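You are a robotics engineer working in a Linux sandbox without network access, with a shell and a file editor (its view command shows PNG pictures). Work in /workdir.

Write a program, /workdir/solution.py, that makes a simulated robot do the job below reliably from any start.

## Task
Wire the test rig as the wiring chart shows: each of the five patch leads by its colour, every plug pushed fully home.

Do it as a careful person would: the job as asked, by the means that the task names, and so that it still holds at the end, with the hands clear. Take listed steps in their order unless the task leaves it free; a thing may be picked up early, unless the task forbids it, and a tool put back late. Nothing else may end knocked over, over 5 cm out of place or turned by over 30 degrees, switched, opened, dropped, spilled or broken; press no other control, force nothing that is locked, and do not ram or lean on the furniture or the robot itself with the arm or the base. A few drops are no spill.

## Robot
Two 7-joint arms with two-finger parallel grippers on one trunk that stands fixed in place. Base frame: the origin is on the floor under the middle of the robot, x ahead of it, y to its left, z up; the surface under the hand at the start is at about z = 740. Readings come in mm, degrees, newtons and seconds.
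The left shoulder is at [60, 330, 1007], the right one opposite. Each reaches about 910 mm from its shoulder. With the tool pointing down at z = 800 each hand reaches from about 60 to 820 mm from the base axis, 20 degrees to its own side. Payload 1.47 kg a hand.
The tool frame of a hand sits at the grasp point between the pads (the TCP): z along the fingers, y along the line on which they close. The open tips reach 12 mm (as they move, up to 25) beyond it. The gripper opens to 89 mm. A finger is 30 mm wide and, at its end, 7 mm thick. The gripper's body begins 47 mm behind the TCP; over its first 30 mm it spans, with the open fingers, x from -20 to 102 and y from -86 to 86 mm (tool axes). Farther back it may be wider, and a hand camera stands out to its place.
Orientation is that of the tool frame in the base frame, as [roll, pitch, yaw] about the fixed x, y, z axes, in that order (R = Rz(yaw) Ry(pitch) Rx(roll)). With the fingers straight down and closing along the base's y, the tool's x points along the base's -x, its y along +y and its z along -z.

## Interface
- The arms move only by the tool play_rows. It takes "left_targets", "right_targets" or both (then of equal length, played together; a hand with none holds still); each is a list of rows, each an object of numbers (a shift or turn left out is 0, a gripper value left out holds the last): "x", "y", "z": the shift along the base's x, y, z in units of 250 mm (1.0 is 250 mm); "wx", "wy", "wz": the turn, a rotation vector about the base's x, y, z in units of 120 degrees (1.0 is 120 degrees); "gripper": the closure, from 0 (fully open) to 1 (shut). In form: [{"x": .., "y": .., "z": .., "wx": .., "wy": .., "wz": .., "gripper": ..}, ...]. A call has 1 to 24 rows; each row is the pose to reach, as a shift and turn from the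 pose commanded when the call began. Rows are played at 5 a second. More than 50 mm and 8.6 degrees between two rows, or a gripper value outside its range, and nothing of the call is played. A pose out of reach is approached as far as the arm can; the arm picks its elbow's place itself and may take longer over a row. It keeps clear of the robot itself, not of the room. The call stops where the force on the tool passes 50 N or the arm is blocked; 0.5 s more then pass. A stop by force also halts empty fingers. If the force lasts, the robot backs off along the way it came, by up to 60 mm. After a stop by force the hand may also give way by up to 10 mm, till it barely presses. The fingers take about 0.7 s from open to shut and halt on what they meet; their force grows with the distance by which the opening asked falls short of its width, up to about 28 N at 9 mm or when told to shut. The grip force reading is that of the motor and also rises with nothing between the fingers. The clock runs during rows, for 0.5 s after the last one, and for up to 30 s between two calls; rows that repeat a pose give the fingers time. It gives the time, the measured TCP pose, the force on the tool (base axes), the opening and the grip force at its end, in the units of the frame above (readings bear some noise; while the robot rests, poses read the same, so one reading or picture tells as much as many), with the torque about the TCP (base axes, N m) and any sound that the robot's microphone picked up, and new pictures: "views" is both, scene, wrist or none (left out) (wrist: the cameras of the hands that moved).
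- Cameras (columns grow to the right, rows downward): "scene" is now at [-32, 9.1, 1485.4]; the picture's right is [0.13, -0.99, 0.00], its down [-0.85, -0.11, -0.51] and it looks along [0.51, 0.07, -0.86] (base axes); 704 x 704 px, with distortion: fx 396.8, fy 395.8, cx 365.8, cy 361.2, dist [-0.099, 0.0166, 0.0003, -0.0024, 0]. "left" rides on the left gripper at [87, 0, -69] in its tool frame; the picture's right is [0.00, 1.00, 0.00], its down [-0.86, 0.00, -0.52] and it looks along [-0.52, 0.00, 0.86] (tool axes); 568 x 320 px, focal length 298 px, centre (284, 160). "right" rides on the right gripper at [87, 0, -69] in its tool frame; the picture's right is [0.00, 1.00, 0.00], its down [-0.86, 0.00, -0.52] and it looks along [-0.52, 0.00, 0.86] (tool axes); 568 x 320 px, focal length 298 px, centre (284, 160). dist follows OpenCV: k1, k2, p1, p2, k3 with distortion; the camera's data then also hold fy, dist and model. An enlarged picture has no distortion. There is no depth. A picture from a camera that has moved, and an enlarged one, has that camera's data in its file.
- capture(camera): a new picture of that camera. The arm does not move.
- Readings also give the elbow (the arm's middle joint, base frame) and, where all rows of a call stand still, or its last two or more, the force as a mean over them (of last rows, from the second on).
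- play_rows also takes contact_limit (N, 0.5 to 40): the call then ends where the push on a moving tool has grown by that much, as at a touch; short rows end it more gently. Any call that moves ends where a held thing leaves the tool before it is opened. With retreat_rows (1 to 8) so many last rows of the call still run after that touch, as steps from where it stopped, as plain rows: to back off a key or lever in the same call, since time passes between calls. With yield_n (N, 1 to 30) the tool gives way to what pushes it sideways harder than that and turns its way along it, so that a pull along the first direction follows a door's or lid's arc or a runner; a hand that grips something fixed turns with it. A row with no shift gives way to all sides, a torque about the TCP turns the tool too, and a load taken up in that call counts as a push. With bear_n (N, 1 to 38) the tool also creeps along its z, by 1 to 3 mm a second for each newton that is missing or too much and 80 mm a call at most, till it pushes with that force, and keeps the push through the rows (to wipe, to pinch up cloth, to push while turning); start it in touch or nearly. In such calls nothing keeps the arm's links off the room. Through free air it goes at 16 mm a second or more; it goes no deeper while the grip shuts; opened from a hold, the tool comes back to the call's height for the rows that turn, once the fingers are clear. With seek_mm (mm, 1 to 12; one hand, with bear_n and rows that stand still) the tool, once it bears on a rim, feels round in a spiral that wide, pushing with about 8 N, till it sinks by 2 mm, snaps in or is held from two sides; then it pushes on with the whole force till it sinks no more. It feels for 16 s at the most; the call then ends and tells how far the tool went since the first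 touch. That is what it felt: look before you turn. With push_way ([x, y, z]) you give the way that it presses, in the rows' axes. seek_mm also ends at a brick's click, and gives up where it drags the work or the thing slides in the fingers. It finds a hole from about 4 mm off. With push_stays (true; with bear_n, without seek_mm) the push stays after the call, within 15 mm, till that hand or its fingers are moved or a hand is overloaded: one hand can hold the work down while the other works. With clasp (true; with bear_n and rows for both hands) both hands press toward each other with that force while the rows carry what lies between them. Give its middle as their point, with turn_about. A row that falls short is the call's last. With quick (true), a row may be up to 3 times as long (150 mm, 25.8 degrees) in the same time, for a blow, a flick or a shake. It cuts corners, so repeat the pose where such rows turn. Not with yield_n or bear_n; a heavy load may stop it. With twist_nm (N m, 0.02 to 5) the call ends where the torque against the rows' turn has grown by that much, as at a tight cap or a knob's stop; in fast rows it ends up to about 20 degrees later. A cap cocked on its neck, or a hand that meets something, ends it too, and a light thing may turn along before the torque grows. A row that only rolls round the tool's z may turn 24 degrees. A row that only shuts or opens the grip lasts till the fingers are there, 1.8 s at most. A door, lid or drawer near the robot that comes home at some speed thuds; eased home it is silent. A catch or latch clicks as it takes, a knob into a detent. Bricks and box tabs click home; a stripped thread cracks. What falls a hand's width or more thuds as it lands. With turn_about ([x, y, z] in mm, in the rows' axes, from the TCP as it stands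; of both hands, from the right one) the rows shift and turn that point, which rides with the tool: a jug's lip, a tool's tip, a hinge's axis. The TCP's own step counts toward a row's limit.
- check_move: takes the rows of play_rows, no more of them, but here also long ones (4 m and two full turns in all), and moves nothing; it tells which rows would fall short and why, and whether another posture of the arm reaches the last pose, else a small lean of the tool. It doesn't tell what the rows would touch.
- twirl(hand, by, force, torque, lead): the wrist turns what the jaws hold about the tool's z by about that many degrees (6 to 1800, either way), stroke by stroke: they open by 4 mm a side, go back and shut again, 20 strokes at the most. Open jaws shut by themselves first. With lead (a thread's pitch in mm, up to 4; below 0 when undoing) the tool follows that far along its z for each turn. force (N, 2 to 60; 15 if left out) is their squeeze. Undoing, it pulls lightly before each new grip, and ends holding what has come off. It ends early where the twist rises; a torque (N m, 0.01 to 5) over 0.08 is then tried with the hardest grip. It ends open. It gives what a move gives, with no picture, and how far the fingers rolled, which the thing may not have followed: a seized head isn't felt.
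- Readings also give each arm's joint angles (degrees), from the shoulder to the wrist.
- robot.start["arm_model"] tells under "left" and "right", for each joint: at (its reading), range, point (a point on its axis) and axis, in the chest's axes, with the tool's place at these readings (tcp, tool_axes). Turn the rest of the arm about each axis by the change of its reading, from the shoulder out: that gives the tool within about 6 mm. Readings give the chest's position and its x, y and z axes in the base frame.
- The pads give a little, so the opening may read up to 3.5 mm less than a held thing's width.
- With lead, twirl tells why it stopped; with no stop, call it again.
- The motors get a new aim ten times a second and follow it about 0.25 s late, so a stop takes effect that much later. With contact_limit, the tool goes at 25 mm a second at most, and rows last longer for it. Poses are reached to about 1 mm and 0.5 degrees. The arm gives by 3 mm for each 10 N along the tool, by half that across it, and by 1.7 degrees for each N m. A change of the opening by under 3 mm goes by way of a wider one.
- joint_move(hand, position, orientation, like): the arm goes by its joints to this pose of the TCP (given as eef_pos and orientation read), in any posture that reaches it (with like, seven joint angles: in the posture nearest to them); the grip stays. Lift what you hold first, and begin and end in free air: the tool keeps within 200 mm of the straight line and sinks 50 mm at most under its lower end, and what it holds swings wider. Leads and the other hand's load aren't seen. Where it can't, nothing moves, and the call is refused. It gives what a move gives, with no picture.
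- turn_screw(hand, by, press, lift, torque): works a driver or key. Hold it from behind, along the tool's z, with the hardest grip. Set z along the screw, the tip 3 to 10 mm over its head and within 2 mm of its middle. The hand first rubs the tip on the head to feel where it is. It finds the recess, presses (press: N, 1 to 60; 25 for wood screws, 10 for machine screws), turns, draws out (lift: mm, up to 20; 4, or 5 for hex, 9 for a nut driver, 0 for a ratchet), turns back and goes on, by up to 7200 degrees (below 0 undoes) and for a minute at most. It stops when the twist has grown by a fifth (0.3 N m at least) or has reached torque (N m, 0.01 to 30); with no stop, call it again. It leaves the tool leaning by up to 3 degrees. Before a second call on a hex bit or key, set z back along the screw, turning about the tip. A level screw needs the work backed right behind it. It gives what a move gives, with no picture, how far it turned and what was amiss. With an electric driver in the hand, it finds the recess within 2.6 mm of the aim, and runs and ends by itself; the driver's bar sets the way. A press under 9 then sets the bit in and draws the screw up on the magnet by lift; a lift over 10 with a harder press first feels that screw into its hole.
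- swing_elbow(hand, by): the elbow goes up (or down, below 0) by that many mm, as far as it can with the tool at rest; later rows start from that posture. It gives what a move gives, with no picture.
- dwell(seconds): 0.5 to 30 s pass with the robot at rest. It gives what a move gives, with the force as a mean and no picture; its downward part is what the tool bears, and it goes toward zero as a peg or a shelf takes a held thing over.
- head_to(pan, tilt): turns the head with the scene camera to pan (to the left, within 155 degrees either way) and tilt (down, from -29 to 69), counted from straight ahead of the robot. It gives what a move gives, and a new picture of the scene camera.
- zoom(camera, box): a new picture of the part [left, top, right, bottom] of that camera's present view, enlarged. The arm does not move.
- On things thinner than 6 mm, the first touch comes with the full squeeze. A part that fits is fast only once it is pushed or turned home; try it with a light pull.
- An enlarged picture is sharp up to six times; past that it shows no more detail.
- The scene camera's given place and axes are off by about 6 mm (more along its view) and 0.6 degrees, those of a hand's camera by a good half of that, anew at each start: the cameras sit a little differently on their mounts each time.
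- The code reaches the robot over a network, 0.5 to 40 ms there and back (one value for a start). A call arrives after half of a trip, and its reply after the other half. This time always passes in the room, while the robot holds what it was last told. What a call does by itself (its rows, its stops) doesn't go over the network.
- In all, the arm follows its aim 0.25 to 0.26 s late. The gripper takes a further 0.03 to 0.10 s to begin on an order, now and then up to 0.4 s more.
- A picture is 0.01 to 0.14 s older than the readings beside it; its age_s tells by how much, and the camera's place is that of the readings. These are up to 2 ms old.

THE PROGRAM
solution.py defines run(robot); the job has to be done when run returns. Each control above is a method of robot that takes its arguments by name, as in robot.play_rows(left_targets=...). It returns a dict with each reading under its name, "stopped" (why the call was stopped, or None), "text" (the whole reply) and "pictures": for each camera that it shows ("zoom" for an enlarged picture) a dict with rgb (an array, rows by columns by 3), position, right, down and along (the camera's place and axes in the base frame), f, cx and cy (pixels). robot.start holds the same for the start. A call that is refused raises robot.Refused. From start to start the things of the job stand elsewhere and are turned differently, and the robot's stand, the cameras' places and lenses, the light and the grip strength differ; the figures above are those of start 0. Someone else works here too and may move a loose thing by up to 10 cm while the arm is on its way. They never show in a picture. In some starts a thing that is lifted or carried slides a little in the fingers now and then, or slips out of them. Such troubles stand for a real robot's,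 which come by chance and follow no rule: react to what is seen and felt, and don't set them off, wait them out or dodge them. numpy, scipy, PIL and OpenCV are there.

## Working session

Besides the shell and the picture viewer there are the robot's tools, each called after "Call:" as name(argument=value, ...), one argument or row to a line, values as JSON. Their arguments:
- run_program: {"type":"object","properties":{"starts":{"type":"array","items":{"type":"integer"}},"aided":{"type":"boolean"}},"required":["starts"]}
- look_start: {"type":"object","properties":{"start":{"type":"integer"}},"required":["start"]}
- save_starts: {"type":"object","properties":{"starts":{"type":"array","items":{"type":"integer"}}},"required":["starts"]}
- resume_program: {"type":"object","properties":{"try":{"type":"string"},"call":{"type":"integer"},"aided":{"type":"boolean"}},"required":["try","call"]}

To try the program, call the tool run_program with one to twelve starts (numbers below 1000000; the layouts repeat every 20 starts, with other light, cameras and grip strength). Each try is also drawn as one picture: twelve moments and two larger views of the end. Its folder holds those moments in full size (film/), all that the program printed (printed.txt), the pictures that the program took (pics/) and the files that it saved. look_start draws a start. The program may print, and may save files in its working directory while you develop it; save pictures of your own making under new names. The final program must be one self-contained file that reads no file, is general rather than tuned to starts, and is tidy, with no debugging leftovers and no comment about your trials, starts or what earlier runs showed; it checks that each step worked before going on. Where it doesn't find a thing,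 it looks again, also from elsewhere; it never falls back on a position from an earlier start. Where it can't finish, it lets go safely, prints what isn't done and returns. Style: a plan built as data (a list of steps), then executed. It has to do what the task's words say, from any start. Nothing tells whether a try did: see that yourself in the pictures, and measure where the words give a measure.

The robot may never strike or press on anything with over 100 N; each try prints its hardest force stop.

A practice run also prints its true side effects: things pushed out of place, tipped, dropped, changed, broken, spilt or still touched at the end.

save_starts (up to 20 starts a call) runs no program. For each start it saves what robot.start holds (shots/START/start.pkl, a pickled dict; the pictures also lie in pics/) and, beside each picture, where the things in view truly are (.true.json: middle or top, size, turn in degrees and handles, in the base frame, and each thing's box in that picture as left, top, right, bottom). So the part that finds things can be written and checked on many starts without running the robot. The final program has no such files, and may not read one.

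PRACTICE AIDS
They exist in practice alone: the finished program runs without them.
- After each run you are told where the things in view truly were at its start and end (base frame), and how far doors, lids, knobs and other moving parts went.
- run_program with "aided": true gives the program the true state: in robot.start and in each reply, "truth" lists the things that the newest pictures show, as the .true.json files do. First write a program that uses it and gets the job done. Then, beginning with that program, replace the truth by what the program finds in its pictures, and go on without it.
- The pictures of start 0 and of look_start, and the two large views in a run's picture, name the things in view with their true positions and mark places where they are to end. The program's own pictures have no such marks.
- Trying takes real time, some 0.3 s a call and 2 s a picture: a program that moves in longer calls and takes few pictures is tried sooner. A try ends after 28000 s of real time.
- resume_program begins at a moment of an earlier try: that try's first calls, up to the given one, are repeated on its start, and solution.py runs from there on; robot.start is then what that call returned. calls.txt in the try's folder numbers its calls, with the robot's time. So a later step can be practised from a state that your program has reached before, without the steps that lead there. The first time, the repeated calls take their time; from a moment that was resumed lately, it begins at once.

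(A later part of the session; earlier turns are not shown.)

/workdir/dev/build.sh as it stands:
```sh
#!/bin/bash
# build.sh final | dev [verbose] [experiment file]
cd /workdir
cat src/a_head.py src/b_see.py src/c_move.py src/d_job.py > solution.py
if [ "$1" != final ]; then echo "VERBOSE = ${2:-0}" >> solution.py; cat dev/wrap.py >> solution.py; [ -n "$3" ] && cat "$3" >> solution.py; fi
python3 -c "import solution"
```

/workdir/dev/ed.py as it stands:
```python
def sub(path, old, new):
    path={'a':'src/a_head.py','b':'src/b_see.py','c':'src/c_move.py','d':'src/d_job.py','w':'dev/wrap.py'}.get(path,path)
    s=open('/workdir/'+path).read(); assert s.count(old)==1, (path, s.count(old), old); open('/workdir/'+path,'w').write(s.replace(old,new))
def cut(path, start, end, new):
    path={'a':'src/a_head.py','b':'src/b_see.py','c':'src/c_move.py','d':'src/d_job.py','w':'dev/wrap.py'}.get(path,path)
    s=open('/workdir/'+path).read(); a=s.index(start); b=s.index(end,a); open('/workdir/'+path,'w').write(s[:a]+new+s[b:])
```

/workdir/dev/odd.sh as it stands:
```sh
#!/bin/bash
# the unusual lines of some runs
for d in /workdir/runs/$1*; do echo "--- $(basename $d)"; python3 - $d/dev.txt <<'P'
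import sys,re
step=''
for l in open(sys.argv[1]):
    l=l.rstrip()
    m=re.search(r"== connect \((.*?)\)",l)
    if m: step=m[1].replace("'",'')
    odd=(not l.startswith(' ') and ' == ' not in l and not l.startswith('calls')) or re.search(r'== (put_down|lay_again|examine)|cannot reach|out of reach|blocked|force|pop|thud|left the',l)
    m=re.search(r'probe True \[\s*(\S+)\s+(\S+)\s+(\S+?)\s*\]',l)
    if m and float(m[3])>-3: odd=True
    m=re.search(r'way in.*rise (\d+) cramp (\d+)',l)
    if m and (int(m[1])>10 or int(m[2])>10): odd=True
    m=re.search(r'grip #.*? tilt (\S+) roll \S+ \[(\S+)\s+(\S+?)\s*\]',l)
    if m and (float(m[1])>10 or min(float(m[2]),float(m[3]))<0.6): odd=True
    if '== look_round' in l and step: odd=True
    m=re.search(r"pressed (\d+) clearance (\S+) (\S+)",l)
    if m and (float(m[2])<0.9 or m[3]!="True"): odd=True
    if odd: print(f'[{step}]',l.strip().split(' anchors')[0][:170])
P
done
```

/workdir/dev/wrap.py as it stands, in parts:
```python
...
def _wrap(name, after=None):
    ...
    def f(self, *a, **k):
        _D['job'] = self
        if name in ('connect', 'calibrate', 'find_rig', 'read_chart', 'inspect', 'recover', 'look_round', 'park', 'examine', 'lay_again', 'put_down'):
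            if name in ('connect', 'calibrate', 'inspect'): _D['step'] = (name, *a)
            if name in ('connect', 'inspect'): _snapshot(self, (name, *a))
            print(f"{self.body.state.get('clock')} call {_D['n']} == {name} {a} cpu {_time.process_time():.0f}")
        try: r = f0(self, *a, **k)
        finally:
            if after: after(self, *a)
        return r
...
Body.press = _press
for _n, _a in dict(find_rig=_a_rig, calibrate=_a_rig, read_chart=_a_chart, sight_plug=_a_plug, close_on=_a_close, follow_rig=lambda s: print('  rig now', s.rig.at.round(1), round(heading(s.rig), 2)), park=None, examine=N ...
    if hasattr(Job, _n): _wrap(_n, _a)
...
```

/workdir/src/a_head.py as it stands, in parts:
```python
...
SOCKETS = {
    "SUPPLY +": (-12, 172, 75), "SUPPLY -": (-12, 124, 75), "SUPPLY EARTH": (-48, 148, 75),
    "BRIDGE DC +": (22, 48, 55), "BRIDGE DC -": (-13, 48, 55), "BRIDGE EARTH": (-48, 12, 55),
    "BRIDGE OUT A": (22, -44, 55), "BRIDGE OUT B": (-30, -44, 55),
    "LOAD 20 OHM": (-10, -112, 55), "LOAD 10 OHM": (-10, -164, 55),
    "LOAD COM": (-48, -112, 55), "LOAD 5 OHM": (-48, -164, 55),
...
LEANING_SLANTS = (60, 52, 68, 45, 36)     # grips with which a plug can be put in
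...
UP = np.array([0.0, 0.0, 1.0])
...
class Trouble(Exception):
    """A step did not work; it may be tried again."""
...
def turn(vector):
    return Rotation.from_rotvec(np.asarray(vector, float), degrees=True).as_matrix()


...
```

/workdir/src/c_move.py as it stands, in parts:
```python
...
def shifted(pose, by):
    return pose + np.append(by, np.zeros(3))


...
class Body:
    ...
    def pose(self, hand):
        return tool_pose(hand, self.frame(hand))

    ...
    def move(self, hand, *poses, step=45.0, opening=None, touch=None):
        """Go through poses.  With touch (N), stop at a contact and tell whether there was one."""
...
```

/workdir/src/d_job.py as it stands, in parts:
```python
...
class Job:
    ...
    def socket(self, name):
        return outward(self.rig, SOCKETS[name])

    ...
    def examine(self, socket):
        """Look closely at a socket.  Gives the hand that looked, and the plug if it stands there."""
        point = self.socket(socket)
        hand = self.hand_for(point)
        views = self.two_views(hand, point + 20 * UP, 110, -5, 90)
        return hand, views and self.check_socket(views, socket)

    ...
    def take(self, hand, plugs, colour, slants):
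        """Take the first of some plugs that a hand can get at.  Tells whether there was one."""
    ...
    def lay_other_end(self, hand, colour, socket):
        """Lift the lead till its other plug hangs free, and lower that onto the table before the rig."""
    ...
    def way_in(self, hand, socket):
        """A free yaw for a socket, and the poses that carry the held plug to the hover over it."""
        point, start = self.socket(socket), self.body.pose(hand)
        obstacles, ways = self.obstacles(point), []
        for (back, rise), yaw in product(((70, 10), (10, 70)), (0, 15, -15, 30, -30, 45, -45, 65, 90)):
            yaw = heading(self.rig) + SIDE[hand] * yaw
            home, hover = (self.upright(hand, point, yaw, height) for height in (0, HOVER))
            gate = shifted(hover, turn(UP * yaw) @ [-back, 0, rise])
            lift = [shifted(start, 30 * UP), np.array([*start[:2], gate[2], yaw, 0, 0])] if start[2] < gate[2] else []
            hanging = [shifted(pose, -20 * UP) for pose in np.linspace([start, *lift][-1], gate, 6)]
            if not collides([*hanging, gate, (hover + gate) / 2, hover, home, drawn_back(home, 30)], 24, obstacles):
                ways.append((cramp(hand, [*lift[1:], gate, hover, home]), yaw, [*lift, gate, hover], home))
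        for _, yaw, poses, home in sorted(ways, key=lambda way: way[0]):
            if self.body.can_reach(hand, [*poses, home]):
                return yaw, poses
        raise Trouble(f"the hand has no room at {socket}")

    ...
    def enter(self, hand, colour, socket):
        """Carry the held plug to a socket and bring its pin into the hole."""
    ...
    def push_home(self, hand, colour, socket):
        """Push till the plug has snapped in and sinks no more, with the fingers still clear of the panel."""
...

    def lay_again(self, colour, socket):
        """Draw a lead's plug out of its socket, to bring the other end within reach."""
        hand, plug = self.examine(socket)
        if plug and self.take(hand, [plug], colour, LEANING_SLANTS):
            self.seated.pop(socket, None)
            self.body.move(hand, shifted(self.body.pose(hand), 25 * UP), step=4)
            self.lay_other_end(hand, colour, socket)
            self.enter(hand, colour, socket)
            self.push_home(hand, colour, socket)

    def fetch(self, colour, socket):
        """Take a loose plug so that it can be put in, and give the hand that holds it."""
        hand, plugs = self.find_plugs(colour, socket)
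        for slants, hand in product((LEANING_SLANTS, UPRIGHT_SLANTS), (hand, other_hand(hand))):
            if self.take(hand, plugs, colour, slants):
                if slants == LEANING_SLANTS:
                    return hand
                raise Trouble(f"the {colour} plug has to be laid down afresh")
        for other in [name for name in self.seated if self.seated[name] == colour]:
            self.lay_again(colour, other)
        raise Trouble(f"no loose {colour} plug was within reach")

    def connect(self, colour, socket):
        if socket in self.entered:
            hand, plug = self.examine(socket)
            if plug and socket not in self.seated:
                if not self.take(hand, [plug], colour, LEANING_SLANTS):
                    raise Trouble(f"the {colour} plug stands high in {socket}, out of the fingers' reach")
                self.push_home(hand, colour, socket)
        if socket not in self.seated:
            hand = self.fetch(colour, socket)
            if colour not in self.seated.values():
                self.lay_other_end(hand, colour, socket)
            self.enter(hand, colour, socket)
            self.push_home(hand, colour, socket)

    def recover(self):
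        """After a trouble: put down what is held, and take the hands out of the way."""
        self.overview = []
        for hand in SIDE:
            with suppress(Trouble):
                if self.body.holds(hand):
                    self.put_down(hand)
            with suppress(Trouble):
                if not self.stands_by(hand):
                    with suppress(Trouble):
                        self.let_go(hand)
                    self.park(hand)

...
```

```bash
cd /workdir; cat src/b_see.py
```

```text
# ---------------------------------------------------------------- pictures

def camera_frame(picture):
    axes = np.stack([picture["right"], picture["down"], picture["along"]], 1)
    return Frame(np.array(picture["position"], float), Rotation.from_matrix(axes).as_matrix())


def sample(image, u, v):
    return cv2.remap(image, u.astype(np.float32), v.astype(np.float32), cv2.INTER_LINEAR,
                     borderMode=cv2.BORDER_REPLICATE)


class View:
    """A picture without distortion, scaled so that the load's grey panel reads 1."""

    def __init__(self, picture, mount_error, grey):
        self.given = camera_frame(picture)
        self.camera, self.f = nudged(self.given, mount_error), picture["f"]
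        self.fingers, self.blind = [], []       # boxes that hide a plug; boxes against which it is not told
        self.centre = np.array([picture["cx"], picture["cy"]]) - 0.5
        self.image = cv2.GaussianBlur(picture["rgb"].astype(np.float32), (0, 0), 0.7) / np.float32(grey)

    def pixels(self, points, camera=None):
        p = inward(camera or self.camera, points)
        return self.centre + self.f * p[..., :2] / np.maximum(p[..., 2:], 1.0)

    def scale(self, points):
        """Pixels to a mm at these points."""
        return self.f / np.maximum(inward(self.camera, points)[..., 2], 1.0)

    def shows(self, pixels, margin=0.0):
        size = np.array(self.image.shape[1::-1]) - 1
        return np.all((pixels >= margin) & (pixels <= size - margin), axis=-1)

    def ray(self, pixel):
        return self.camera.at, unit(self.camera.axes @ np.append((pixel - self.centre) / self.f, 1))

    def colours(self, pixels):
        return sample(self.image, np.atleast_2d(pixels[..., 0]), np.atleast_2d(pixels[..., 1]))


def colour_level(rgb, colour, strictness=1.0):
    """How far pixels lie beyond the level from which they count as of a lead colour."""
    if colour in BLACKS:
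        weight, level = BLACKS[colour]
        tint = np.maximum(np.ptp(rgb, axis=-1) - 0.03, 0)
        return -np.log(rgb.max(axis=-1) + weight * tint + 0.05) - strictness * level
    logs = np.log(rgb + 0.05)
    return np.min([logs @ np.float32(weights) - strictness * level for weights, level in HUES[colour]], axis=0)


def likeness(level):
    return np.clip(0.5 + level / 0.2, 0, 1)


def peak_offset(before, at, after):
    return np.clip(0.5 * (after - before) / np.maximum(2 * at - before - after, 1e-9), -0.5, 0.5)


# ---------------------------------------------------------------- the rig and the chart

def ring_map(view, plane, half_size, step, radius, width):
    """On a plane's grid: how well a circle's edge lies round each point, from 0 to 1."""
    a, b = np.meshgrid(*(np.arange(-h, h + step / 2, step) for h in half_size), indexing="ij")
    pixels = view.pixels(outward(plane, np.stack([a, b, 0 * a], -1)))
    flat = cv2.GaussianBlur(np.sqrt(view.colours(pixels)), (0, 0), max(0.3 / step, 0.5))
    slope = (cv2.Sobel(flat, cv2.CV_32F, 0, 1) + 1j * cv2.Sobel(flat, cv2.CV_32F, 1, 0)) / (8 * step)
    edges = (slope ** 2).sum(axis=2) * view.shows(pixels)
    edges /= np.abs(edges) + 0.04 ** 2
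    n = int((radius + 3 * width) / step)
    a, b = np.mgrid[-n:n + 1, -n:n + 1] * step
    ring = np.exp(-0.5 * ((np.hypot(a, b) - radius) / width) ** 2)
    return fftconvolve(edges, ring / ring.sum() * np.exp(-2j * np.arctan2(b, a)), "same").real


def ring_centre(view, guess, reach):
    """The middle of the socket ring near a point, at that point's height, or None."""
    step, half = 0.25, reach + RING_RADIUS + 2
    if not view.shows(view.pixels(guess), RING_RADIUS * view.scale(guess)):
        return None
    score = ring_map(view, Frame(guess, np.eye(3)), (half, half), step, RING_RADIUS, 0.5)
    rim = int((RING_RADIUS + 2) / step)
    inner = score[rim:-rim, rim:-rim]
    i, j = np.add(np.unravel_index(inner.argmax(), inner.shape), rim)
    if score[i, j] < 0.45:
        return None
    cell = [i + peak_offset(*score[i - 1:i + 2, j]), j + peak_offset(*score[i, j - 1:j + 2])]
    return guess + np.append(np.array(cell) * step - half, 0)


def match_rings(view, pattern, guess, reach, plane, half_size):
    """The standing frame within reach (x, y, yaw) of a guess at which a pattern of rings fits
    best, and how well it fits."""
    score = ring_map(view, plane, half_size, 1.0, RING_RADIUS + 0.3, 1.0).astype(np.float32)
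    eye = inward(plane, view.camera.at)
    best = np.array([*guess.at[:2], heading(guess)])
    for spans, steps, slack in ((reach, (5, 5, 1.5), 9), ((8, 8, 2), (1, 1, 0.5), 3)):
        blurred = cv2.GaussianBlur(maximum_filter(score, slack), (0, 0), 1.0)
        xs, ys, yaws = (c + np.arange(-s, s + d / 2, d) for c, s, d in zip(best, spans, steps))
        places = np.array(list(product(xs, ys, [guess.at[2]])))
        fits = []
        for yaw in yaws:
            p = inward(plane, places[:, None] + pattern @ turn(UP * yaw).T)
            p = eye + (p - eye) * (eye[2] / (eye[2] - p[..., 2:]))
            fits.append(sample(blurred, p[..., 1] + half_size[1], p[..., 0] + half_size[0]).mean(axis=1))
        k, i = np.unravel_index(np.argmax(fits), (len(yaws), len(places)))
        best = np.array([*places[i, :2], yaws[k]])
    return standing(best[0], best[1], guess.at[2], best[2]), float(fits[k][i])


def match_rig(view, guess, reach):
    plane = Frame(guess.at + 55 * UP, np.eye(3))
    return match_rings(view, SOCKET_POINTS, guess, reach, plane, (reach[0] + 150, reach[1] + 220))


def match_chart(view, guess, reach):
    axes = guess.axes @ np.stack([CHART_UP, [0, 1, 0], np.cross(CHART_UP, [0, 1, 0])], 1)
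    plane = Frame(outward(guess, 188 * CHART_UP), axes)
    return match_rings(view, CHART_DOTS, guess, reach, plane, (reach[0] + 120, reach[1] + 240))


def read_wiring(view, chart):
    """For each lead colour, the sockets whose dots in the chart's diagram have that colour."""
    spot = np.array([a * CHART_UP + [0, b, 0] for a, b in product((-2, -1, 0, 1, 2), repeat=2)])
    wiring = {colour: [] for colour in SHADES}
    for name, dot in zip(SOCKETS, CHART_DOTS):
        dot_pixels = view.pixels(outward(chart, dot + spot))
        rgb = np.median(view.colours(dot_pixels)[0], axis=0)
        levels = {colour: colour_level(rgb, colour, 0.55) for colour in wiring}
        colour = max(levels, key=levels.get)
        if levels[colour] > 0:
            wiring[colour].append(name)
    return wiring


def sight_rings(view, rig):
    """The numbers of the sockets whose rings a view shows near their places, and their pixels."""
    centres = [ring_centre(view, point, 5) for point in outward(rig, SOCKET_POINTS)]
    numbers = [k for k, centre in enumerate(centres) if centre is not None]
    return numbers, view.pixels(np.reshape([centres[k] for k in numbers], (-1, 3)))


def adjust(rig, sightings):
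    """The rig's frame and each camera's error on its mount that best explain the sightings:
    (camera, view, socket numbers, their pixels)."""
    cameras = sorted({sighting[0] for sighting in sightings})

    def split(x):
        return standing(*x[:4]), dict(zip(cameras, x[4:].reshape(-1, 6)))

    def misfit(x):
        frame, errors = split(x)
        parts = [[(x[2] - TABLE_Z) / 2.0]]
        for camera, error in errors.items():
            parts.append(error / np.repeat((6, 0.6) if camera == "scene" else (3.5, 0.35), 3))
        for camera, view, numbers, pixels in sightings:
            points = outward(frame, SOCKET_POINTS[numbers])
            miss = (view.pixels(points, nudged(view.given, errors[camera])) - pixels) / view.scale(points)[:, None]
            parts.append(miss.ravel() / (0.4 if camera == "scene" else 0.2))
        return np.concatenate(parts)

    start = np.concatenate([rig.at, [heading(rig)], np.zeros(6 * len(cameras))])
    rough = least_squares(misfit, start)
    return split(least_squares(misfit, rough.x, loss="soft_l1").x)


# ---------------------------------------------------------------- plugs

def plug_spots(view, colour, scale):
    """Places in a picture that look like a plug's body: (score, pixel, direction of the pin)."""
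    zoom = 0.5 / scale
    glare = cv2.getStructuringElement(cv2.MORPH_ELLIPSE, (2 * int(5 * scale) + 1,) * 2)
    level = cv2.morphologyEx(colour_level(view.image, colour, (1 + PALEST[colour]) / 2), cv2.MORPH_CLOSE, glare)
    like = cv2.resize(likeness(level), None, fx=zoom, fy=zoom, interpolation=cv2.INTER_AREA)
    v, u = np.mgrid[-28:29:2, -28:29:2]
    angles = np.radians(np.arange(0, 360, 15))
    responses = []
    for angle in angles:
        along = u * np.cos(angle) + v * np.sin(angle)
        side = np.abs(v * np.cos(angle) - u * np.sin(angle))
        parts = ((0.85, (side <= 4.5) & (np.abs(along) <= 12)),
                 (0.15, (side <= 1.5) & (along >= -24) & (along <= -16)),
                 (-0.5, (side >= 10) & (side <= 13) & (np.abs(along) <= 18)),
                 (-0.3, (side <= 6) & (along >= 21) & (along <= 26)),
                 (-0.25, (side >= 6) & (side <= 11) & (along >= -25) & (along <= -20)))
        kernel = sum(weight * mask / mask.sum() for weight, mask in parts)
        responses.append(cv2.filter2D(like, -1, kernel.astype(np.float32), borderType=cv2.BORDER_REPLICATE))
    best, which = np.max(responses, axis=0), np.argmax(responses, axis=0)
    spots = []
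    for v, u in np.argwhere((best == maximum_filter(best, 7)) & (best > 0.42)):
        pixel, angle = (np.array([u, v]) + 0.5) / zoom - 0.5, angles[which[v, u]]
        spots.append((float(best[v, u]), pixel, np.array([np.cos(angle), np.sin(angle)])))
    kept = []
    for spot in sorted(spots, key=lambda s: -s[0]):
        if all(np.linalg.norm(spot[1] - other[1]) > 12 * scale for other in kept):
            kept.append(spot)
    return kept


def outline(view, plug, colour):
    """Points on the outline of a plug where a view can show it, and their outward normals."""
    eye = inward(plug, view.camera.at)
    sight = along(eye, unit(-eye))

    def flat(points):
        p = inward(sight, points)
        return (p[..., :2] / p[..., 2:] * np.linalg.norm(eye)).astype(np.float32)

    core = np.array(list(product((-1, 1), repeat=3))) * (BODY - ROUNDING)
    hull = core[cv2.convexHull(flat(core), returnPoints=False)[:, 0]]
    points, normals = [], []
    for a, b in zip(hull, np.roll(hull, -1, axis=0)):
        normal = unit(np.cross(b - a, a - eye))
        normal *= np.sign(normal @ a)
        count = int(np.linalg.norm(flat(b) - flat(a)) / (2.0 if a[2] != b[2] else 0.8))
        for share in (np.arange(count) + 0.5) / max(count, 1):
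            points.append(a + share * (b - a) + ROUNDING * normal)
            normals.append(normal)
    across = unit(np.cross(UP, eye) + 1e-9)
    clear = [p[2] > 0 or abs(p @ across) > BOOT[0][1] + 0.6 for p in points]
    for (z, radius), normal in product(np.linspace(*BOOT, 5), (across, -across)):
        points.append(z * UP + radius * normal)
        normals.append(normal)
        clear.append(cv2.pointPolygonTest(flat(hull), flat(points[-1]).tolist(), True) < -ROUNDING - 0.8)
    points, normals = outward(plug, points)[clear], (normals @ plug.axes.T)[clear]
    seen = view.shows(view.pixels(points), 4)
    for boxes, depth in ((view.fingers, 1e6 if colour in BLACKS else 1), (view.blind, 1e6)):
        for box in boxes:
            seen &= crossings(box, view.camera.at, points - normals) > depth
    return points[seen], normals[seen]


def find_edges(view, plug, colour, reach):
    """Along the outline's normals: how many mm farther out the colour ends, and how surely."""
    points, normals = outline(view, plug, colour)
    if not len(points):
        return points, normals, np.zeros(0), np.zeros(0)
    step, pad = 0.2, 5
    offsets = np.arange(-round(reach / step) - pad, round(reach / step) + pad + 1) * step
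    lines = points[:, None] + normals[:, None] * offsets[:, None]
    beside = 0.4 * np.cross(normals, unit(points - view.camera.at))[:, None]
    rgb = sum(view.colours(view.pixels(lines + k * beside)) for k in (-1, 0, 1)) / 3
    level = colour_level(rgb, colour, PALEST[colour])
    inside, outside = level[:, :-2 * pad], level[:, 2 * pad:]
    sure = likeness(inside) * np.clip((inside - outside - 0.05) / 0.2, 0, 1)
    root = np.sqrt(rgb)
    slope = np.linalg.norm(root[:, pad + 1:1 - pad] - root[:, pad - 1:-1 - pad], axis=2)
    offsets = offsets[pad:-pad]
    score = slope * sure * (1 - 0.7 * likeness(outside)) * np.exp(-0.7 * (offsets / reach) ** 2)
    best = np.clip(np.argmax(score, axis=1), 1, len(offsets) - 2)
    rows = np.arange(len(points))
    found = offsets[best] + step * peak_offset(*(slope[rows, best + k] for k in (-1, 0, 1)))
    return points, normals, found, sure[rows, best] * np.clip(slope[rows, best] / 0.03, 0, 1)


def outline_share(view, plug, colour):
    """The share of a plug's outline that lies on edges of its colour."""
    _, _, found, sure = find_edges(view, plug, colour, 1.5)
    return float(np.sum(sure * np.exp(-(found / 0.7) ** 2)) / max(len(found), 12))


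def fit_plug(views, plug, colour, prior=None, slack=(30, 30, 30, 60, 60, 30), reaches=(5, 3, 2, 1.2, 1)):
    """Move a plug's frame till its outline lies on the colour's edges in all views.  Slack says how
    far it may be from the prior, along and about the prior's axes.  Also gives each view's share
    of the outline that fits."""
    prior = prior or plug
    for reach in reaches:
        edges = [find_edges(view, plug, colour, reach) for view in views]
        points, normals, found, sure = map(np.concatenate, zip(*edges))
        levers = np.radians(np.cross(points - plug.at, normals))
        slopes = np.vstack([np.hstack([normals @ prior.axes, levers @ prior.axes]), np.eye(6)])
        local = within(prior, plug)
        turned = np.degrees(np.cross(UP, local.axes[:, 2])) + heading(local) * UP
        wanted = np.concatenate([found, -local.at, -turned])
        change = np.zeros(6)
        for _ in range(5):
            left = (wanted - slopes @ change)[:-6]
            weight = np.append(np.sqrt(sure / (1 + (left / (0.25 * reach)) ** 2)) / 0.6, 1 / np.array(slack))
            change = np.linalg.lstsq(slopes * weight[:, None], wanted * weight, rcond=None)[0]
        plug = attached(prior, Frame(local.at + change[:3], turn(change[3:]) @ local.axes))
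    return plug, np.array([outline_share(view, plug, colour) for view in views])


def stereo_plugs(views, colour, near, solids):
    """The plugs of a colour that two views show round a point, outside some solid boxes, as
    (share of the outline that fits, plug), the clearest first."""
    spots = [plug_spots(view, colour, view.scale(near))[:7] for view in views]
    finds = []
    for (_, pixel, way), (_, other_pixel, _) in product(*spots):
        rays = [views[0].ray(pixel), views[1].ray(other_pixel)]
        middle, miss = closest_point(rays)
        if miss > 5 or middle[2] > TABLE_Z + 160 or inside(solids, middle + 15 * UP):
            continue
        sight = rays[0][1]
        flat = unit(views[0].ray(pixel + way)[1] - sight)
        fits = []
        for sign, dip, roll in product((1, -1), np.radians([-30, 0, 30, 60]), (-20, 20)):
            start = along(middle, unit(sign * flat * np.cos(dip) + sight * np.sin(dip)))
            fits.append(fit_plug(views, nudged(start, [0, 0, 0, 0, 0, roll]), colour, reaches=(6, 4, 3, 2)))
        plug, shares = fit_plug(views, max(fits, key=lambda fit: fit[1].sum())[0], colour, reaches=(2, 1.2, 1))
        whole = all(view.shows(view.pixels(plug.at), FRONT * view.scale(plug.at)) for view in views)
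        sunk = inside(solids, plug.at + [(5, 0, 0), (-5, 0, 0), (0, 5, 0), (0, -5, 0)])
        needed = 0.62 if plug.at[2] < TABLE_Z + 30 else 0.72
        if whole and not sunk and shares.min() > 0.3 and shares.mean() > needed:
            finds.append((shares.mean(), plug))
    kept = []
    for share, plug in sorted(finds, key=lambda find: -find[0]):
        if all(np.linalg.norm(plug.at - other.at) > 11 for _, other in kept):
            kept.append((share, plug))
    return kept


def standing_plug(views, colour, socket, ring_colour):
    """The plug of a colour that stands in the socket at a point, or None."""
    home = Frame(socket + FRONT * UP, DOWN)
    for view in views:
        view.blind = [Box(Frame(socket, np.eye(3)), (-9, -9, 0), (9, 9, 2))] if colour == ring_colour else []
    fits = [fit_plug(views, nudged(home, [0, 0, -rise, 0, 0, roll]), colour, home, (0.5, 0.5, 10, 1, 1, 60), (3, 2, 1))
            for rise, roll in product((0, 5, 10), (0, 22, 45, -22))]
    plug, shares = max(fits, key=lambda fit: fit[1].sum())
    return plug if shares.sum() > 0.9 else None


def held_plug(views, colour, prior, width):
    """The plug between the pads, where it may have slid and turned.  A wide grip is on its edges."""
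    fits = []
    for tilts in ((0, -20, 20), (-42, 42)):
        for slide, tilt, roll in product((0, -7, 7), tilts, (0,) if width < 14.5 else (-35, 35)):
            start = nudged(nudged(prior, [0, 0, slide, 0, tilt, 0]), [0, 0, 0, 0, 0, roll])
            fits.append(fit_plug(views, start, colour, prior, (8, 1, 8, 2, 25 + abs(tilt), 3 + abs(roll))))
        plug, shares = max(fits, key=lambda fit: fit[1].sum())
        if shares.min() > 0.75:
            break
    return plug, shares


def follow_pin(view, plug):
    """A plug's frame, tipped about its y if the pin's edges then clearly fit better to a side view."""
    def fit(frame):
        across = unit(np.cross(frame.axes[:, 2], frame.at - view.camera.at))
        axis = outward(frame, np.outer(FRONT + np.arange(2, PIN - 2, 0.5), UP))
        lines = axis[:, None] + np.outer(np.add.outer([-PIN_RADIUS, PIN_RADIUS], [-0.35, 0.35]), across)
        steps = np.linalg.norm(np.diff(np.sqrt(view.colours(view.pixels(lines))), axis=1)[:, ::2], axis=2)
        return np.mean(steps / (steps + 0.06))

    changes = np.array(list(product(np.arange(-1, 1.1, 0.25), np.arange(-9, 9.1, 0.5))))
    frames = [nudged(nudged(plug, [shift, 0, FRONT, 0, tilt, 0]), [0, 0, -FRONT, 0, 0, 0]) for shift, tilt in changes]
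    scores = [fit(frame) for frame in frames] - changes ** 2 @ [0.05, 0.001]
    return frames[scores.argmax()] if scores.max() > max(0.58, fit(plug) + 0.08) else plug


def clutter(views, plug):
    """How much contrast the views show beside a plug, where the fingers come down."""
    strips = [[(-BODY[0], side * y, z) for y in range(14, 23)] for side, z in product((1, -1), range(-15, 15, 3))]
    points = outward(along(plug.at, plug.axes[:, 2]), strips)
    return sum(np.abs(np.diff(view.colours(view.pixels(points)), axis=1)).mean() for view in views)
```

View /workdir/v/a.png

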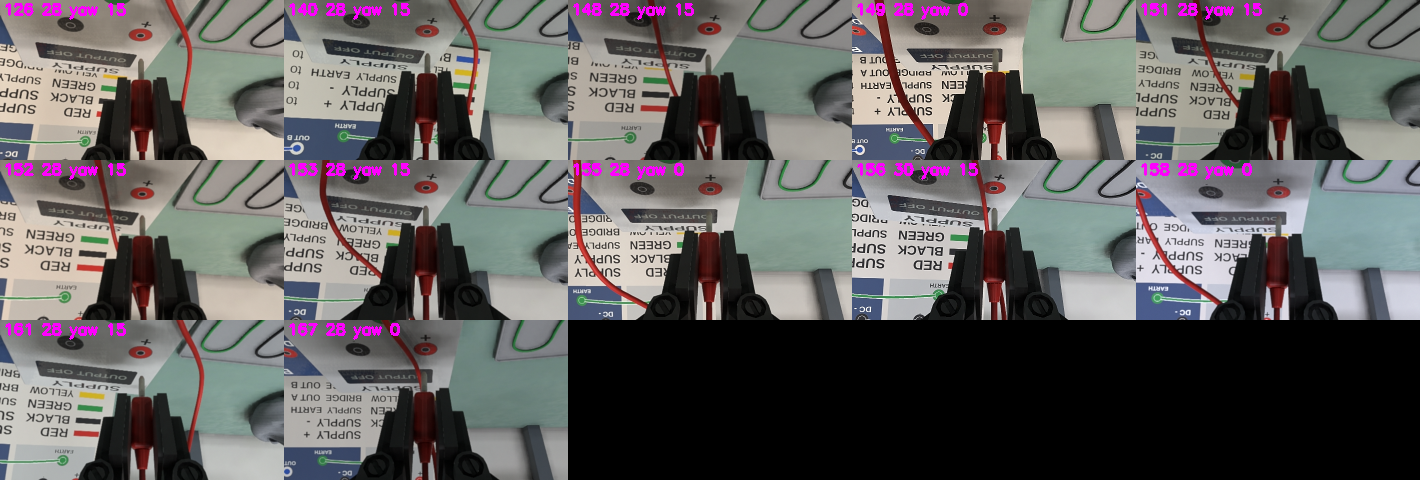

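```bash
cd /workdir/dev; python3 - <<'E'
from ed import *
sub('d','''        """A free yaw for a socket, and the poses that carry the held plug to the hover over it."""
        point, start = self.socket(socket), self.body.pose(hand)
        obstacles, ways = self.obstacles(point), []
''','''        """A free yaw for a socket, and the poses that carry the held plug to the hover over it.  A
        lead's first plug comes in rolled, so that its cable falls aside and not across the socket."""
        point, start = self.socket(socket), self.body.pose(hand)
        roll = 0 if self.wiring[socket] in self.seated.values() else 20 * np.sign(SOCKETS[socket][1])
        obstacles, ways = self.obstacles(point), []
''')
sub('d','''            gate = shifted(hover, turn(UP * yaw) @ [-back, 0, rise])
''','''            gate = hover + [*turn(UP * yaw) @ [-back, 0, rise], 0, roll, 0]
''')
cut('d','    def lay_again(self','    def fetch(self','''    def draw_out(self, hand, plug, socket):
        """Take a plug that stands in a socket, and pull it out."""
        if not plug or not self.take(hand, [plug], self.wiring[socket], LEANING_SLANTS):
            raise Trouble(f"the plug in {socket} is out of the fingers' reach")
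        self.seated.pop(socket, None)
        self.body.move(hand, shifted(self.body.pose(hand), 25 * UP), step=4)

    def plug_in(self, hand, colour, socket):
        if colour not in self.seated.values():
            self.lay_other_end(hand, colour, socket)
        self.enter(hand, colour, socket)
        self.push_home(hand, colour, socket)

''')
sub('d','''        for other in [name for name in self.seated if self.seated[name] == colour]:
            self.lay_again(colour, other)
''','''        for first in [name for name in self.seated if self.seated[name] == colour]:
            hand, plug = self.examine(first)        # putting this end in anew lays the other one elsewhere
            self.draw_out(hand, plug, first)
            self.plug_in(hand, colour, first)
''')
cut('d','    def connect(self','    def recover(self','''    def connect(self, colour, socket):
        """Put a plug into a socket: the one that stands too high in it, or else a loose one."""
        hand, plug = self.examine(socket) if socket in self.entered else (None, None)
        if socket not in self.seated:
            if plug:
                self.draw_out(hand, plug, socket)
            else:
                hand = self.fetch(colour, socket)
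            self.plug_in(hand, colour, socket)

''')
sub('w',"'examine', 'lay_again', 'put_down'):","'examine', 'draw_out', 'put_down'):")
sub('w',"lay_again=None","draw_out=None")
sub('w',"{name} {a} cpu","{name} {[x for x in a if isinstance(x, str)] if name == 'draw_out' else a} cpu")
E
sed -i 's/lay_again/draw_out/' odd.sh; cd ..; dev/build.sh dev 0
```

```text
(no output)
```

Call:
run_program(
  starts=[156,153,140,102,121,167,126,161],
  aided=true,
)

```text
start 156: the program ran to its end; ended at 486 s after 349 calls; force stops 0; side effects: none; picture: runs/026_start156/film.png
truly, at the start (base frame, mm): red patch lead middle [423.0, 419.0, 748.0]; red banana plug middle [318.0, 432.0, 751.0], turned -86.0 degrees; red banana plug middle [320.0, 393.0, 751.0], turned -87.0 degrees; black patch lead middle [428.0, 343.0, 748.0]; black banana plug middle [322.0, 357.0, 751.0], turned -86.0 degrees; black banana plug middle [325.0, 317.0, 751.0], turned -87.0 degrees; green patch lead middle [433.0, 267.0, 748.0]; green banana plug middle [327.0, 281.0, 751.0], turned -86.0 degrees; green banana plug middle [329.0, 241.0, 751.0], turned -87.0 degrees; yellow patch lead middle [377.0, -291.0, 748.0]; yellow banana plug middle [273.0, -264.0, 751.0], turned -93.0 degrees; yellow banana plug middle [271.0, -304.0, 751.0], turned -94.0 degrees; blue patch lead middle [372.0, -367.0, 748.0]; blue banana plug middle [269.0, -340.0, 751.0], turned -93.0 degrees; blue banana plug middle [266.0, -380.0, 751.0], turned -94.0 degrees; first lead tray middle [396.0, 341.0, 744.0], turned -86.0 degrees
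truly, at the end (base frame, mm): red patch lead middle [445.0, 98.0, 909.0]; red banana plug middle [437.0, 39.0, 807.0], turned 88.0 degrees; red banana plug middle [407.0, 164.0, 827.0], turned -92.0 degrees; black patch lead middle [452.0, 79.0, 879.0]; black banana plug middle [402.0, 41.0, 807.0], turned 178.0 degrees; black banana plug middle [406.0, 116.0, 827.0], turned -92.0 degrees; green patch lead middle [411.0, 76.0, 887.0]; green banana plug middle [371.0, 142.0, 827.0], turned -92.0 degrees; green banana plug middle [366.0, 6.0, 807.0], turned -1.0 degrees; yellow patch lead middle [453.0, -121.0, 892.0]; yellow banana plug middle [434.0, -53.0, 807.0], turned -127.0 degrees; yellow banana plug middle [398.0, -171.0, 807.0], turned -92.0 degrees; blue patch lead middle [412.0, -98.0, 891.0]; blue banana plug middle [382.0, -51.0, 807.0], turned 178.0 degrees; blue banana plug middle [362.0, -118.0, 807.0], turned -92.0 degrees; second lead tray middle [340.0, -365.0, 744.0], turned -94.0 degrees
All five leads are connected.
calls 304 pictures 70 cpu 67

start 153: the program ran to its end; ended at 569 s after 404 calls; force stops 0; side effects: none; picture: runs/026_start153/film.png
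truly, at the start (base frame, mm): red patch lead middle [466.0, 482.0, 748.0]; red banana plug middle [359.0, 488.0, 751.0], turned -82.0 degrees; red banana plug middle [364.0, 448.0, 751.0], turned -82.0 degrees; black patch lead middle [476.0, 407.0, 748.0]; black banana plug middle [369.0, 412.0, 751.0], turned -82.0 degrees; black banana plug middle [375.0, 373.0, 751.0], turned -82.0 degrees; green patch lead middle [487.0, 332.0, 748.0]; green banana plug middle [380.0, 337.0, 751.0], turned -82.0 degrees; green banana plug middle [385.0, 298.0, 751.0], turned -82.0 degrees; yellow patch lead middle [485.0, -238.0, 748.0]; yellow banana plug middle [380.0, -216.0, 751.0], turned -91.0 degrees; yellow banana plug middle [380.0, -256.0, 751.0], turned -91.0 degrees; blue patch lead middle [484.0, -314.0, 748.0]; blue banana plug middle [379.0, -292.0, 751.0], turned -91.0 degrees; blue banana plug middle [379.0, -332.0, 751.0], turned -91.0 degrees; test rig middle [459.0, 40.0, 783.0], turned -91.0 degrees
truly, at the end (base frame, mm): red patch lead middle [479.0, 141.0, 912.0]; red banana plug middle [482.0, 87.0, 807.0], turned 91.0 degrees; red banana plug middle [450.0, 212.0, 827.0], turned -92.0 degrees; black patch lead middle [493.0, 128.0, 876.0]; black banana plug middle [447.0, 88.0, 807.0], turned 90.0 degrees; black banana plug middle [449.0, 164.0, 827.0], turned -91.0 degrees; green patch lead middle [454.0, 123.0, 891.0]; green banana plug middle [413.0, 188.0, 827.0], turned -91.0 degrees; green banana plug middle [412.0, 52.0, 807.0], turned 1.0 degrees; yellow patch lead middle [499.0, -70.0, 893.0]; yellow banana plug middle [481.0, -5.0, 807.0], turned -92.0 degrees; yellow banana plug middle [447.0, -124.0, 807.0], turned -91.0 degrees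; blue patch lead middle [459.0, -50.0, 892.0]; blue banana plug middle [429.0, -4.0, 807.0], turned 179.0 degrees; blue banana plug middle [410.0, -72.0, 807.0], turned -91.0 degrees; white banana plug middle [378.0, -368.0, 751.0], turned -91.0 degrees
connect black BRIDGE DC -: the black plug has to be laid down afresh
connect black BRIDGE DC -: the left hand strays from its way
All five leads are connected.
calls 353 pictures 82 cpu 82

start 140: the program ran to its end; ended at 563 s after 393 calls; force stops 0; side effects: none; picture: runs/026_start140/film.png
truly, at the start (base frame, mm): red patch lead middle [458.0, 471.0, 748.0]; red banana plug middle [352.0, 485.0, 751.0], turned -87.0 degrees; red banana plug middle [354.0, 445.0, 751.0], turned -87.0 degrees; black patch lead middle [462.0, 394.0, 748.0]; black banana plug middle [356.0, 409.0, 751.0], turned -87.0 degrees; black banana plug middle [358.0, 369.0, 751.0], turned -87.0 degrees; green patch lead middle [466.0, 319.0, 748.0]; green banana plug middle [360.0, 333.0, 751.0], turned -87.0 degrees; green banana plug middle [362.0, 293.0, 751.0], turned -87.0 degrees; yellow patch lead middle [424.0, -240.0, 748.0]; yellow banana plug middle [321.0, -213.0, 751.0], turned -94.0 degrees; yellow banana plug middle [319.0, -253.0, 751.0], turned -94.0 degrees; blue patch lead middle [420.0, -316.0, 748.0]; blue banana plug middle [316.0, -289.0, 751.0], turned -94.0 degrees; blue banana plug middle [314.0, -329.0, 751.0], turned -94.0 degrees; test rig middle [470.0, 40.0, 783.0], turned -90.0 degrees
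truly, at the end (base frame, mm): red patch lead middle [505.0, 148.0, 904.0]; red banana plug middle [492.0, 88.0, 807.0], turned 90.0 degrees; red banana plug middle [458.0, 212.0, 827.0], turned -91.0 degrees; black patch lead middle [502.0, 127.0, 875.0]; black banana plug middle [457.0, 88.0, 807.0], turned 91.0 degrees; black banana plug middle [458.0, 164.0, 827.0], turned -90.0 degrees; green patch lead middle [465.0, 126.0, 886.0]; green banana plug middle [422.0, 188.0, 827.0], turned -75.0 degrees; green banana plug middle [422.0, 52.0, 807.0], turned 0.0 degrees; yellow patch lead middle [518.0, -77.0, 880.0]; yellow banana plug middle [492.0, -4.0, 807.0], turned -180.0 degrees; yellow banana plug middle [460.0, -124.0, 807.0], turned -90.0 degrees; blue patch lead middle [473.0, -51.0, 888.0]; blue banana plug middle [440.0, -4.0, 807.0], turned -180.0 degrees; blue banana plug middle [422.0, -72.0, 807.0], turned -90.0 degrees; second lead tray middle [388.0, -314.0, 744.0], turned -94.0 degrees
connect black BRIDGE DC -: the black plug has to be laid down afresh
connect black BRIDGE DC -: the left hand strays from its way
All five leads are connected.
calls 342 pictures 82 cpu 80

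start 102: the program ran to its end; ended at 572 s after 399 calls; force stops 0; side effects: none; picture: runs/026_start102/film.png
truly, at the start (base frame, mm): red patch lead middle [401.0, 524.0, 748.0]; red banana plug middle [295.0, 538.0, 751.0], turned -87.0 degrees; red banana plug middle [297.0, 498.0, 751.0], turned -87.0 degrees; black patch lead middle [405.0, 448.0, 748.0]; black banana plug middle [299.0, 462.0, 751.0], turned -87.0 degrees; black banana plug middle [301.0, 422.0, 751.0], turned -87.0 degrees; green patch lead middle [409.0, 372.0, 748.0]; green banana plug middle [303.0, 386.0, 751.0], turned -87.0 degrees; green banana plug middle [305.0, 346.0, 751.0], turned -87.0 degrees; yellow patch lead middle [429.0, -198.0, 748.0]; yellow banana plug middle [326.0, -169.0, 751.0], turned -94.0 degrees; yellow banana plug middle [323.0, -209.0, 751.0], turned -95.0 degrees; blue patch lead middle [424.0, -273.0, 748.0]; blue banana plug middle [321.0, -245.0, 751.0], turned -94.0 degrees; blue banana plug middle [318.0, -285.0, 751.0], turned -95.0 degrees; first lead tray middle [373.0, 446.0, 744.0], turned -87.0 degrees
truly, at the end (base frame, mm): red patch lead middle [412.0, 224.0, 853.0]; red banana plug middle [435.0, 142.0, 807.0], turned -162.0 degrees; red banana plug middle [399.0, 266.0, 827.0], turned -58.0 degrees; black patch lead middle [442.0, 179.0, 892.0]; black banana plug middle [400.0, 142.0, 807.0], turned 107.0 degrees; black banana plug middle [400.0, 218.0, 827.0], turned -74.0 degrees; green patch lead middle [406.0, 183.0, 884.0]; green banana plug middle [363.0, 241.0, 827.0], turned -59.0 degrees; green banana plug middle [366.0, 105.0, 807.0], turned 1.0 degrees; yellow patch lead middle [463.0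, -22.0, 881.0]; yellow banana plug middle [437.0, 50.0, 807.0], turned -179.0 degrees; yellow banana plug middle [406.0, -70.0, 807.0], turned -89.0 degrees; blue patch lead middle [417.0, 4.0, 889.0]; blue banana plug middle [384.0, 49.0, 807.0], turned -180.0 degrees; blue banana plug middle [368.0, -19.0, 807.0], turned -90.0 degrees; first lead tray middle [372.0, 445.0, 744.0], turned -86.0 degrees
connect red BRIDGE DC +: the red plug has to be laid down afresh
All five leads are connected.
calls 350 pictures 81 cpu 83

start 121: the program ran to its end; ended at 603 s after 436 calls; force stops 0; side effects: none; picture: runs/026_start121/film.png
truly, at the start (base frame, mm): red patch lead middle [407.0, 428.0, 748.0]; red banana plug middle [301.0, 442.0, 751.0], turned -86.0 degrees; red banana plug middle [303.0, 402.0, 751.0], turned -87.0 degrees; black patch lead middle [411.0, 352.0, 748.0]; black banana plug middle [305.0, 366.0, 751.0], turned -86.0 degrees; black banana plug middle [308.0, 326.0, 751.0], turned -87.0 degrees; green patch lead middle [416.0, 276.0, 748.0]; green banana plug middle [310.0, 290.0, 751.0], turned -86.0 degrees; green banana plug middle [312.0, 250.0, 751.0], turned -87.0 degrees; yellow patch lead middle [434.0, -299.0, 748.0]; yellow banana plug middle [334.0, -264.0, 751.0], turned -98.0 degrees; yellow banana plug middle [328.0, -303.0, 751.0], turned -99.0 degrees; blue patch lead middle [423.0, -374.0, 748.0]; blue banana plug middle [322.0, -339.0, 751.0], turned -98.0 degrees; blue banana plug middle [317.0, -378.0, 751.0], turned -99.0 degrees; test rig middle [420.0, -10.0, 783.0], turned -90.0 degrees
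truly, at the end (base frame, mm): red patch lead middle [448.0, 96.0, 909.0]; red banana plug middle [442.0, 38.0, 807.0], turned 90.0 degrees; red banana plug middle [408.0, 162.0, 827.0], turned -91.0 degrees; black patch lead middle [452.0, 77.0, 874.0]; black banana plug middle [407.0, 38.0, 807.0], turned 91.0 degrees; black banana plug middle [408.0, 114.0, 827.0], turned -90.0 degrees; green patch lead middle [414.0, 73.0, 888.0]; green banana plug middle [372.0, 138.0, 827.0], turned -90.0 degrees; green banana plug middle [372.0, 2.0, 807.0], turned 0.0 degrees; yellow patch lead middle [468.0, -127.0, 880.0]; yellow banana plug middle [442.0, -54.0, 807.0], turned -180.0 degrees; yellow banana plug middle [410.0, -174.0, 807.0], turned -90.0 degrees; blue patch lead middle [423.0, -101.0, 888.0]; blue banana plug middle [390.0, -54.0, 807.0], turned 179.0 degrees; blue banana plug middle [372.0, -122.0, 807.0], turned -90.0 degrees; first lead tray middle [379.0, 350.0, 744.0], turned -87.0 degrees
connect black BRIDGE DC -: the black plug has to be laid down afresh
connect black BRIDGE DC -: the left hand strays from its way
connect blue LOAD COM: the plug left the fingers
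All five leads are connected.
calls 381 pictures 88 cpu 90

start 167: the program ran to its end; ended at 1201 s after 825 calls; force stops 0; side effects: red patch a is still touched; red patch is still touched; picture: runs/026_start167/film.png
truly, at the start (base frame, mm): red patch lead middle [420.0, 381.0, 748.0]; red banana plug middle [314.0, 384.0, 751.0], turned -81.0 degrees; red banana plug middle [320.0, 345.0, 751.0], turned -81.0 degrees; black patch lead middle [432.0, 305.0, 748.0]; black banana plug middle [325.0, 309.0, 751.0], turned -81.0 degrees; black banana plug middle [331.0, 270.0, 751.0], turned -81.0 degrees; green patch lead middle [443.0, 230.0, 748.0]; green banana plug middle [337.0, 234.0, 751.0], turned -81.0 degrees; green banana plug middle [343.0, 194.0, 751.0], turned -81.0 degrees; yellow patch lead middle [428.0, -381.0, 748.0]; yellow banana plug middle [337.0, -324.0, 751.0], turned -111.0 degrees; yellow banana plug middle [323.0, -362.0, 751.0], turned -111.0 degrees; blue patch lead middle [401.0, -452.0, 748.0]; blue banana plug middle [310.0, -395.0, 751.0], turned -111.0 degrees; blue banana plug middle [296.0, -433.0, 751.0], turned -111.0 degrees; test rig middle [418.0, -66.0, 783.0], turned -90.0 degrees
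truly, at the end (base frame, mm): red patch lead middle [176.0, -145.0, 761.0]; red banana plug middle [154.0, -77.0, 749.0], turned 95.0 degrees; red banana plug middle [189.0, -69.0, 747.0], turned 31.0 degrees; black patch lead middle [270.0, -46.0, 829.0]; black banana plug middle [300.0, -170.0, 747.0], turned 41.0 degrees; black banana plug middle [328.0, 50.0, 829.0], turned -84.0 degrees; green patch lead middle [323.0, 16.0, 851.0]; green banana plug middle [287.0, 65.0, 827.0], turned -76.0 degrees; green banana plug middle [320.0, -67.0, 808.0], turned 14.0 degrees; yellow patch lead middle [446.0, -173.0, 872.0]; yellow banana plug middle [402.0, -104.0, 807.0], turned -166.0 degrees; yellow banana plug middle [400.0, -228.0, 807.0], turned -91.0 degrees; blue patch lead middle [398.0, -158.0, 881.0]; blue banana plug middle [352.0, -117.0, 807.0], turned 180.0 degrees; blue banana plug middle [351.0, -187.0, 807.0], turned -91.0 degrees; second lead tray middle [371.0, -440.0, 744.0], turned -111.0 degrees
connect red SUPPLY +: the red plug has to be laid down afresh
connect red SUPPLY +: the red plug has to be laid down afresh
connect red SUPPLY +: the red plug has to be laid down afresh
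connect red SUPPLY +: the red plug has to be laid down afresh
connect red SUPPLY +: the red plug has slid too far in the fingers
connect red SUPPLY +: the red plug has to be laid down afresh
connect red SUPPLY +: the left hand did not arrive: None
inspect : the left hand did not arrive: None
inspect : the left hand did not arrive: None
inspect : the left hand did not arrive: None
inspect : the left hand did not arrive: None
inspect : the left hand did not arrive: None
inspect : the left hand did not arrive: None
inspect : the left hand did not arrive: None
Not done: red to SUPPLY +, red to BRIDGE DC +.
calls 726 pictures 160 cpu 226

start 126: the program ran to its end; ended at 550 s after 384 calls; force stops 0; side effects: none; picture: runs/026_start126/film.png
truly, at the start (base frame, mm): red patch lead middle [396.0, 431.0, 748.0]; red banana plug middle [289.0, 438.0, 751.0], turned -83.0 degrees; red banana plug middle [294.0, 399.0, 751.0], turned -83.0 degrees; black patch lead middle [405.0, 355.0, 748.0]; black banana plug middle [298.0, 363.0, 751.0], turned -83.0 degrees; black banana plug middle [303.0, 323.0, 751.0], turned -83.0 degrees; green patch lead middle [414.0, 280.0, 748.0]; green banana plug middle [307.0, 287.0, 751.0], turned -83.0 degrees; green banana plug middle [312.0, 248.0, 751.0], turned -83.0 degrees; yellow patch lead middle [429.0, -290.0, 748.0]; yellow banana plug middle [325.0, -267.0, 751.0], turned -91.0 degrees; yellow banana plug middle [324.0, -307.0, 751.0], turned -92.0 degrees; blue patch lead middle [427.0, -366.0, 748.0]; blue banana plug middle [323.0, -343.0, 751.0], turned -91.0 degrees; blue banana plug middle [322.0, -383.0, 751.0], turned -92.0 degrees; test rig middle [415.0, -13.0, 783.0], turned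 -88.0 degrees
truly, at the end (base frame, mm): red patch lead middle [436.0, 92.0, 910.0]; red banana plug middle [435.0, 35.0, 807.0], turned 93.0 degrees; red banana plug middle [396.0, 158.0, 827.0], turned -88.0 degrees; black patch lead middle [443.0, 75.0, 876.0]; black banana plug middle [400.0, 34.0, 807.0], turned 94.0 degrees; black banana plug middle [398.0, 110.0, 827.0], turned -88.0 degrees; green patch lead middle [406.0, 69.0, 889.0]; green banana plug middle [361.0, 133.0, 827.0], turned -88.0 degrees; green banana plug middle [367.0, -3.0, 807.0], turned 2.0 degrees; yellow patch lead middle [461.0, -121.0, 893.0]; yellow banana plug middle [439.0, -56.0, 807.0], turned -92.0 degrees; yellow banana plug middle [412.0, -178.0, 807.0], turned -88.0 degrees; blue patch lead middle [420.0, -104.0, 891.0]; blue banana plug middle [387.0, -58.0, 807.0], turned -177.0 degrees; blue banana plug middle [372.0, -127.0, 807.0], turned -88.0 degrees; white banana plug middle [321.0, -419.0, 751.0], turned -91.0 degrees
connect black BRIDGE DC -: the black plug has to be laid down afresh
All five leads are connected.
calls 336 pictures 76 cpu 81

start 161: the program ran to its end; ended at 491 s after 353 calls; force stops 0; side effects: none; picture: runs/026_start161/film.png
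truly, at the start (base frame, mm): red patch lead middle [407.0, 428.0, 748.0]; red banana plug middle [301.0, 442.0, 751.0], turned -86.0 degrees; red banana plug middle [303.0, 402.0, 751.0], turned -87.0 degrees; black patch lead middle [411.0, 352.0, 748.0]; black banana plug middle [305.0, 366.0, 751.0], turned -86.0 degrees; black banana plug middle [308.0, 326.0, 751.0], turned -87.0 degrees; green patch lead middle [416.0, 276.0, 748.0]; green banana plug middle [310.0, 290.0, 751.0], turned -86.0 degrees; green banana plug middle [312.0, 250.0, 751.0], turned -87.0 degrees; yellow patch lead middle [434.0, -299.0, 748.0]; yellow banana plug middle [334.0, -264.0, 751.0], turned -98.0 degrees; yellow banana plug middle [328.0, -303.0, 751.0], turned -99.0 degrees; blue patch lead middle [423.0, -374.0, 748.0]; blue banana plug middle [322.0, -339.0, 751.0], turned -98.0 degrees; blue banana plug middle [317.0, -378.0, 751.0], turned -99.0 degrees; test rig middle [420.0, -10.0, 783.0], turned -90.0 degrees
truly, at the end (base frame, mm): red patch lead middle [445.0, 95.0, 910.0]; red banana plug middle [442.0, 38.0, 807.0], turned 90.0 degrees; red banana plug middle [408.0, 162.0, 827.0], turned -91.0 degrees; black patch lead middle [455.0, 77.0, 883.0]; black banana plug middle [407.0, 38.0, 807.0], turned -180.0 degrees; black banana plug middle [408.0, 114.0, 827.0], turned -90.0 degrees; green patch lead middle [414.0, 74.0, 889.0]; green banana plug middle [372.0, 138.0, 827.0], turned -90.0 degrees; green banana plug middle [372.0, 2.0, 807.0], turned 0.0 degrees; yellow patch lead middle [461.0, -120.0, 894.0]; yellow banana plug middle [442.0, -54.0, 807.0], turned -92.0 degrees; yellow banana plug middle [410.0, -174.0, 807.0], turned -90.0 degrees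; blue patch lead middle [419.0, -100.0, 894.0]; blue banana plug middle [390.0, -54.0, 807.0], turned 180.0 degrees; blue banana plug middle [372.0, -122.0, 807.0], turned -91.0 degrees; first lead tray middle [379.0, 350.0, 744.0], turned -87.0 degrees
All five leads are connected.
calls 308 pictures 70 cpu 67
```

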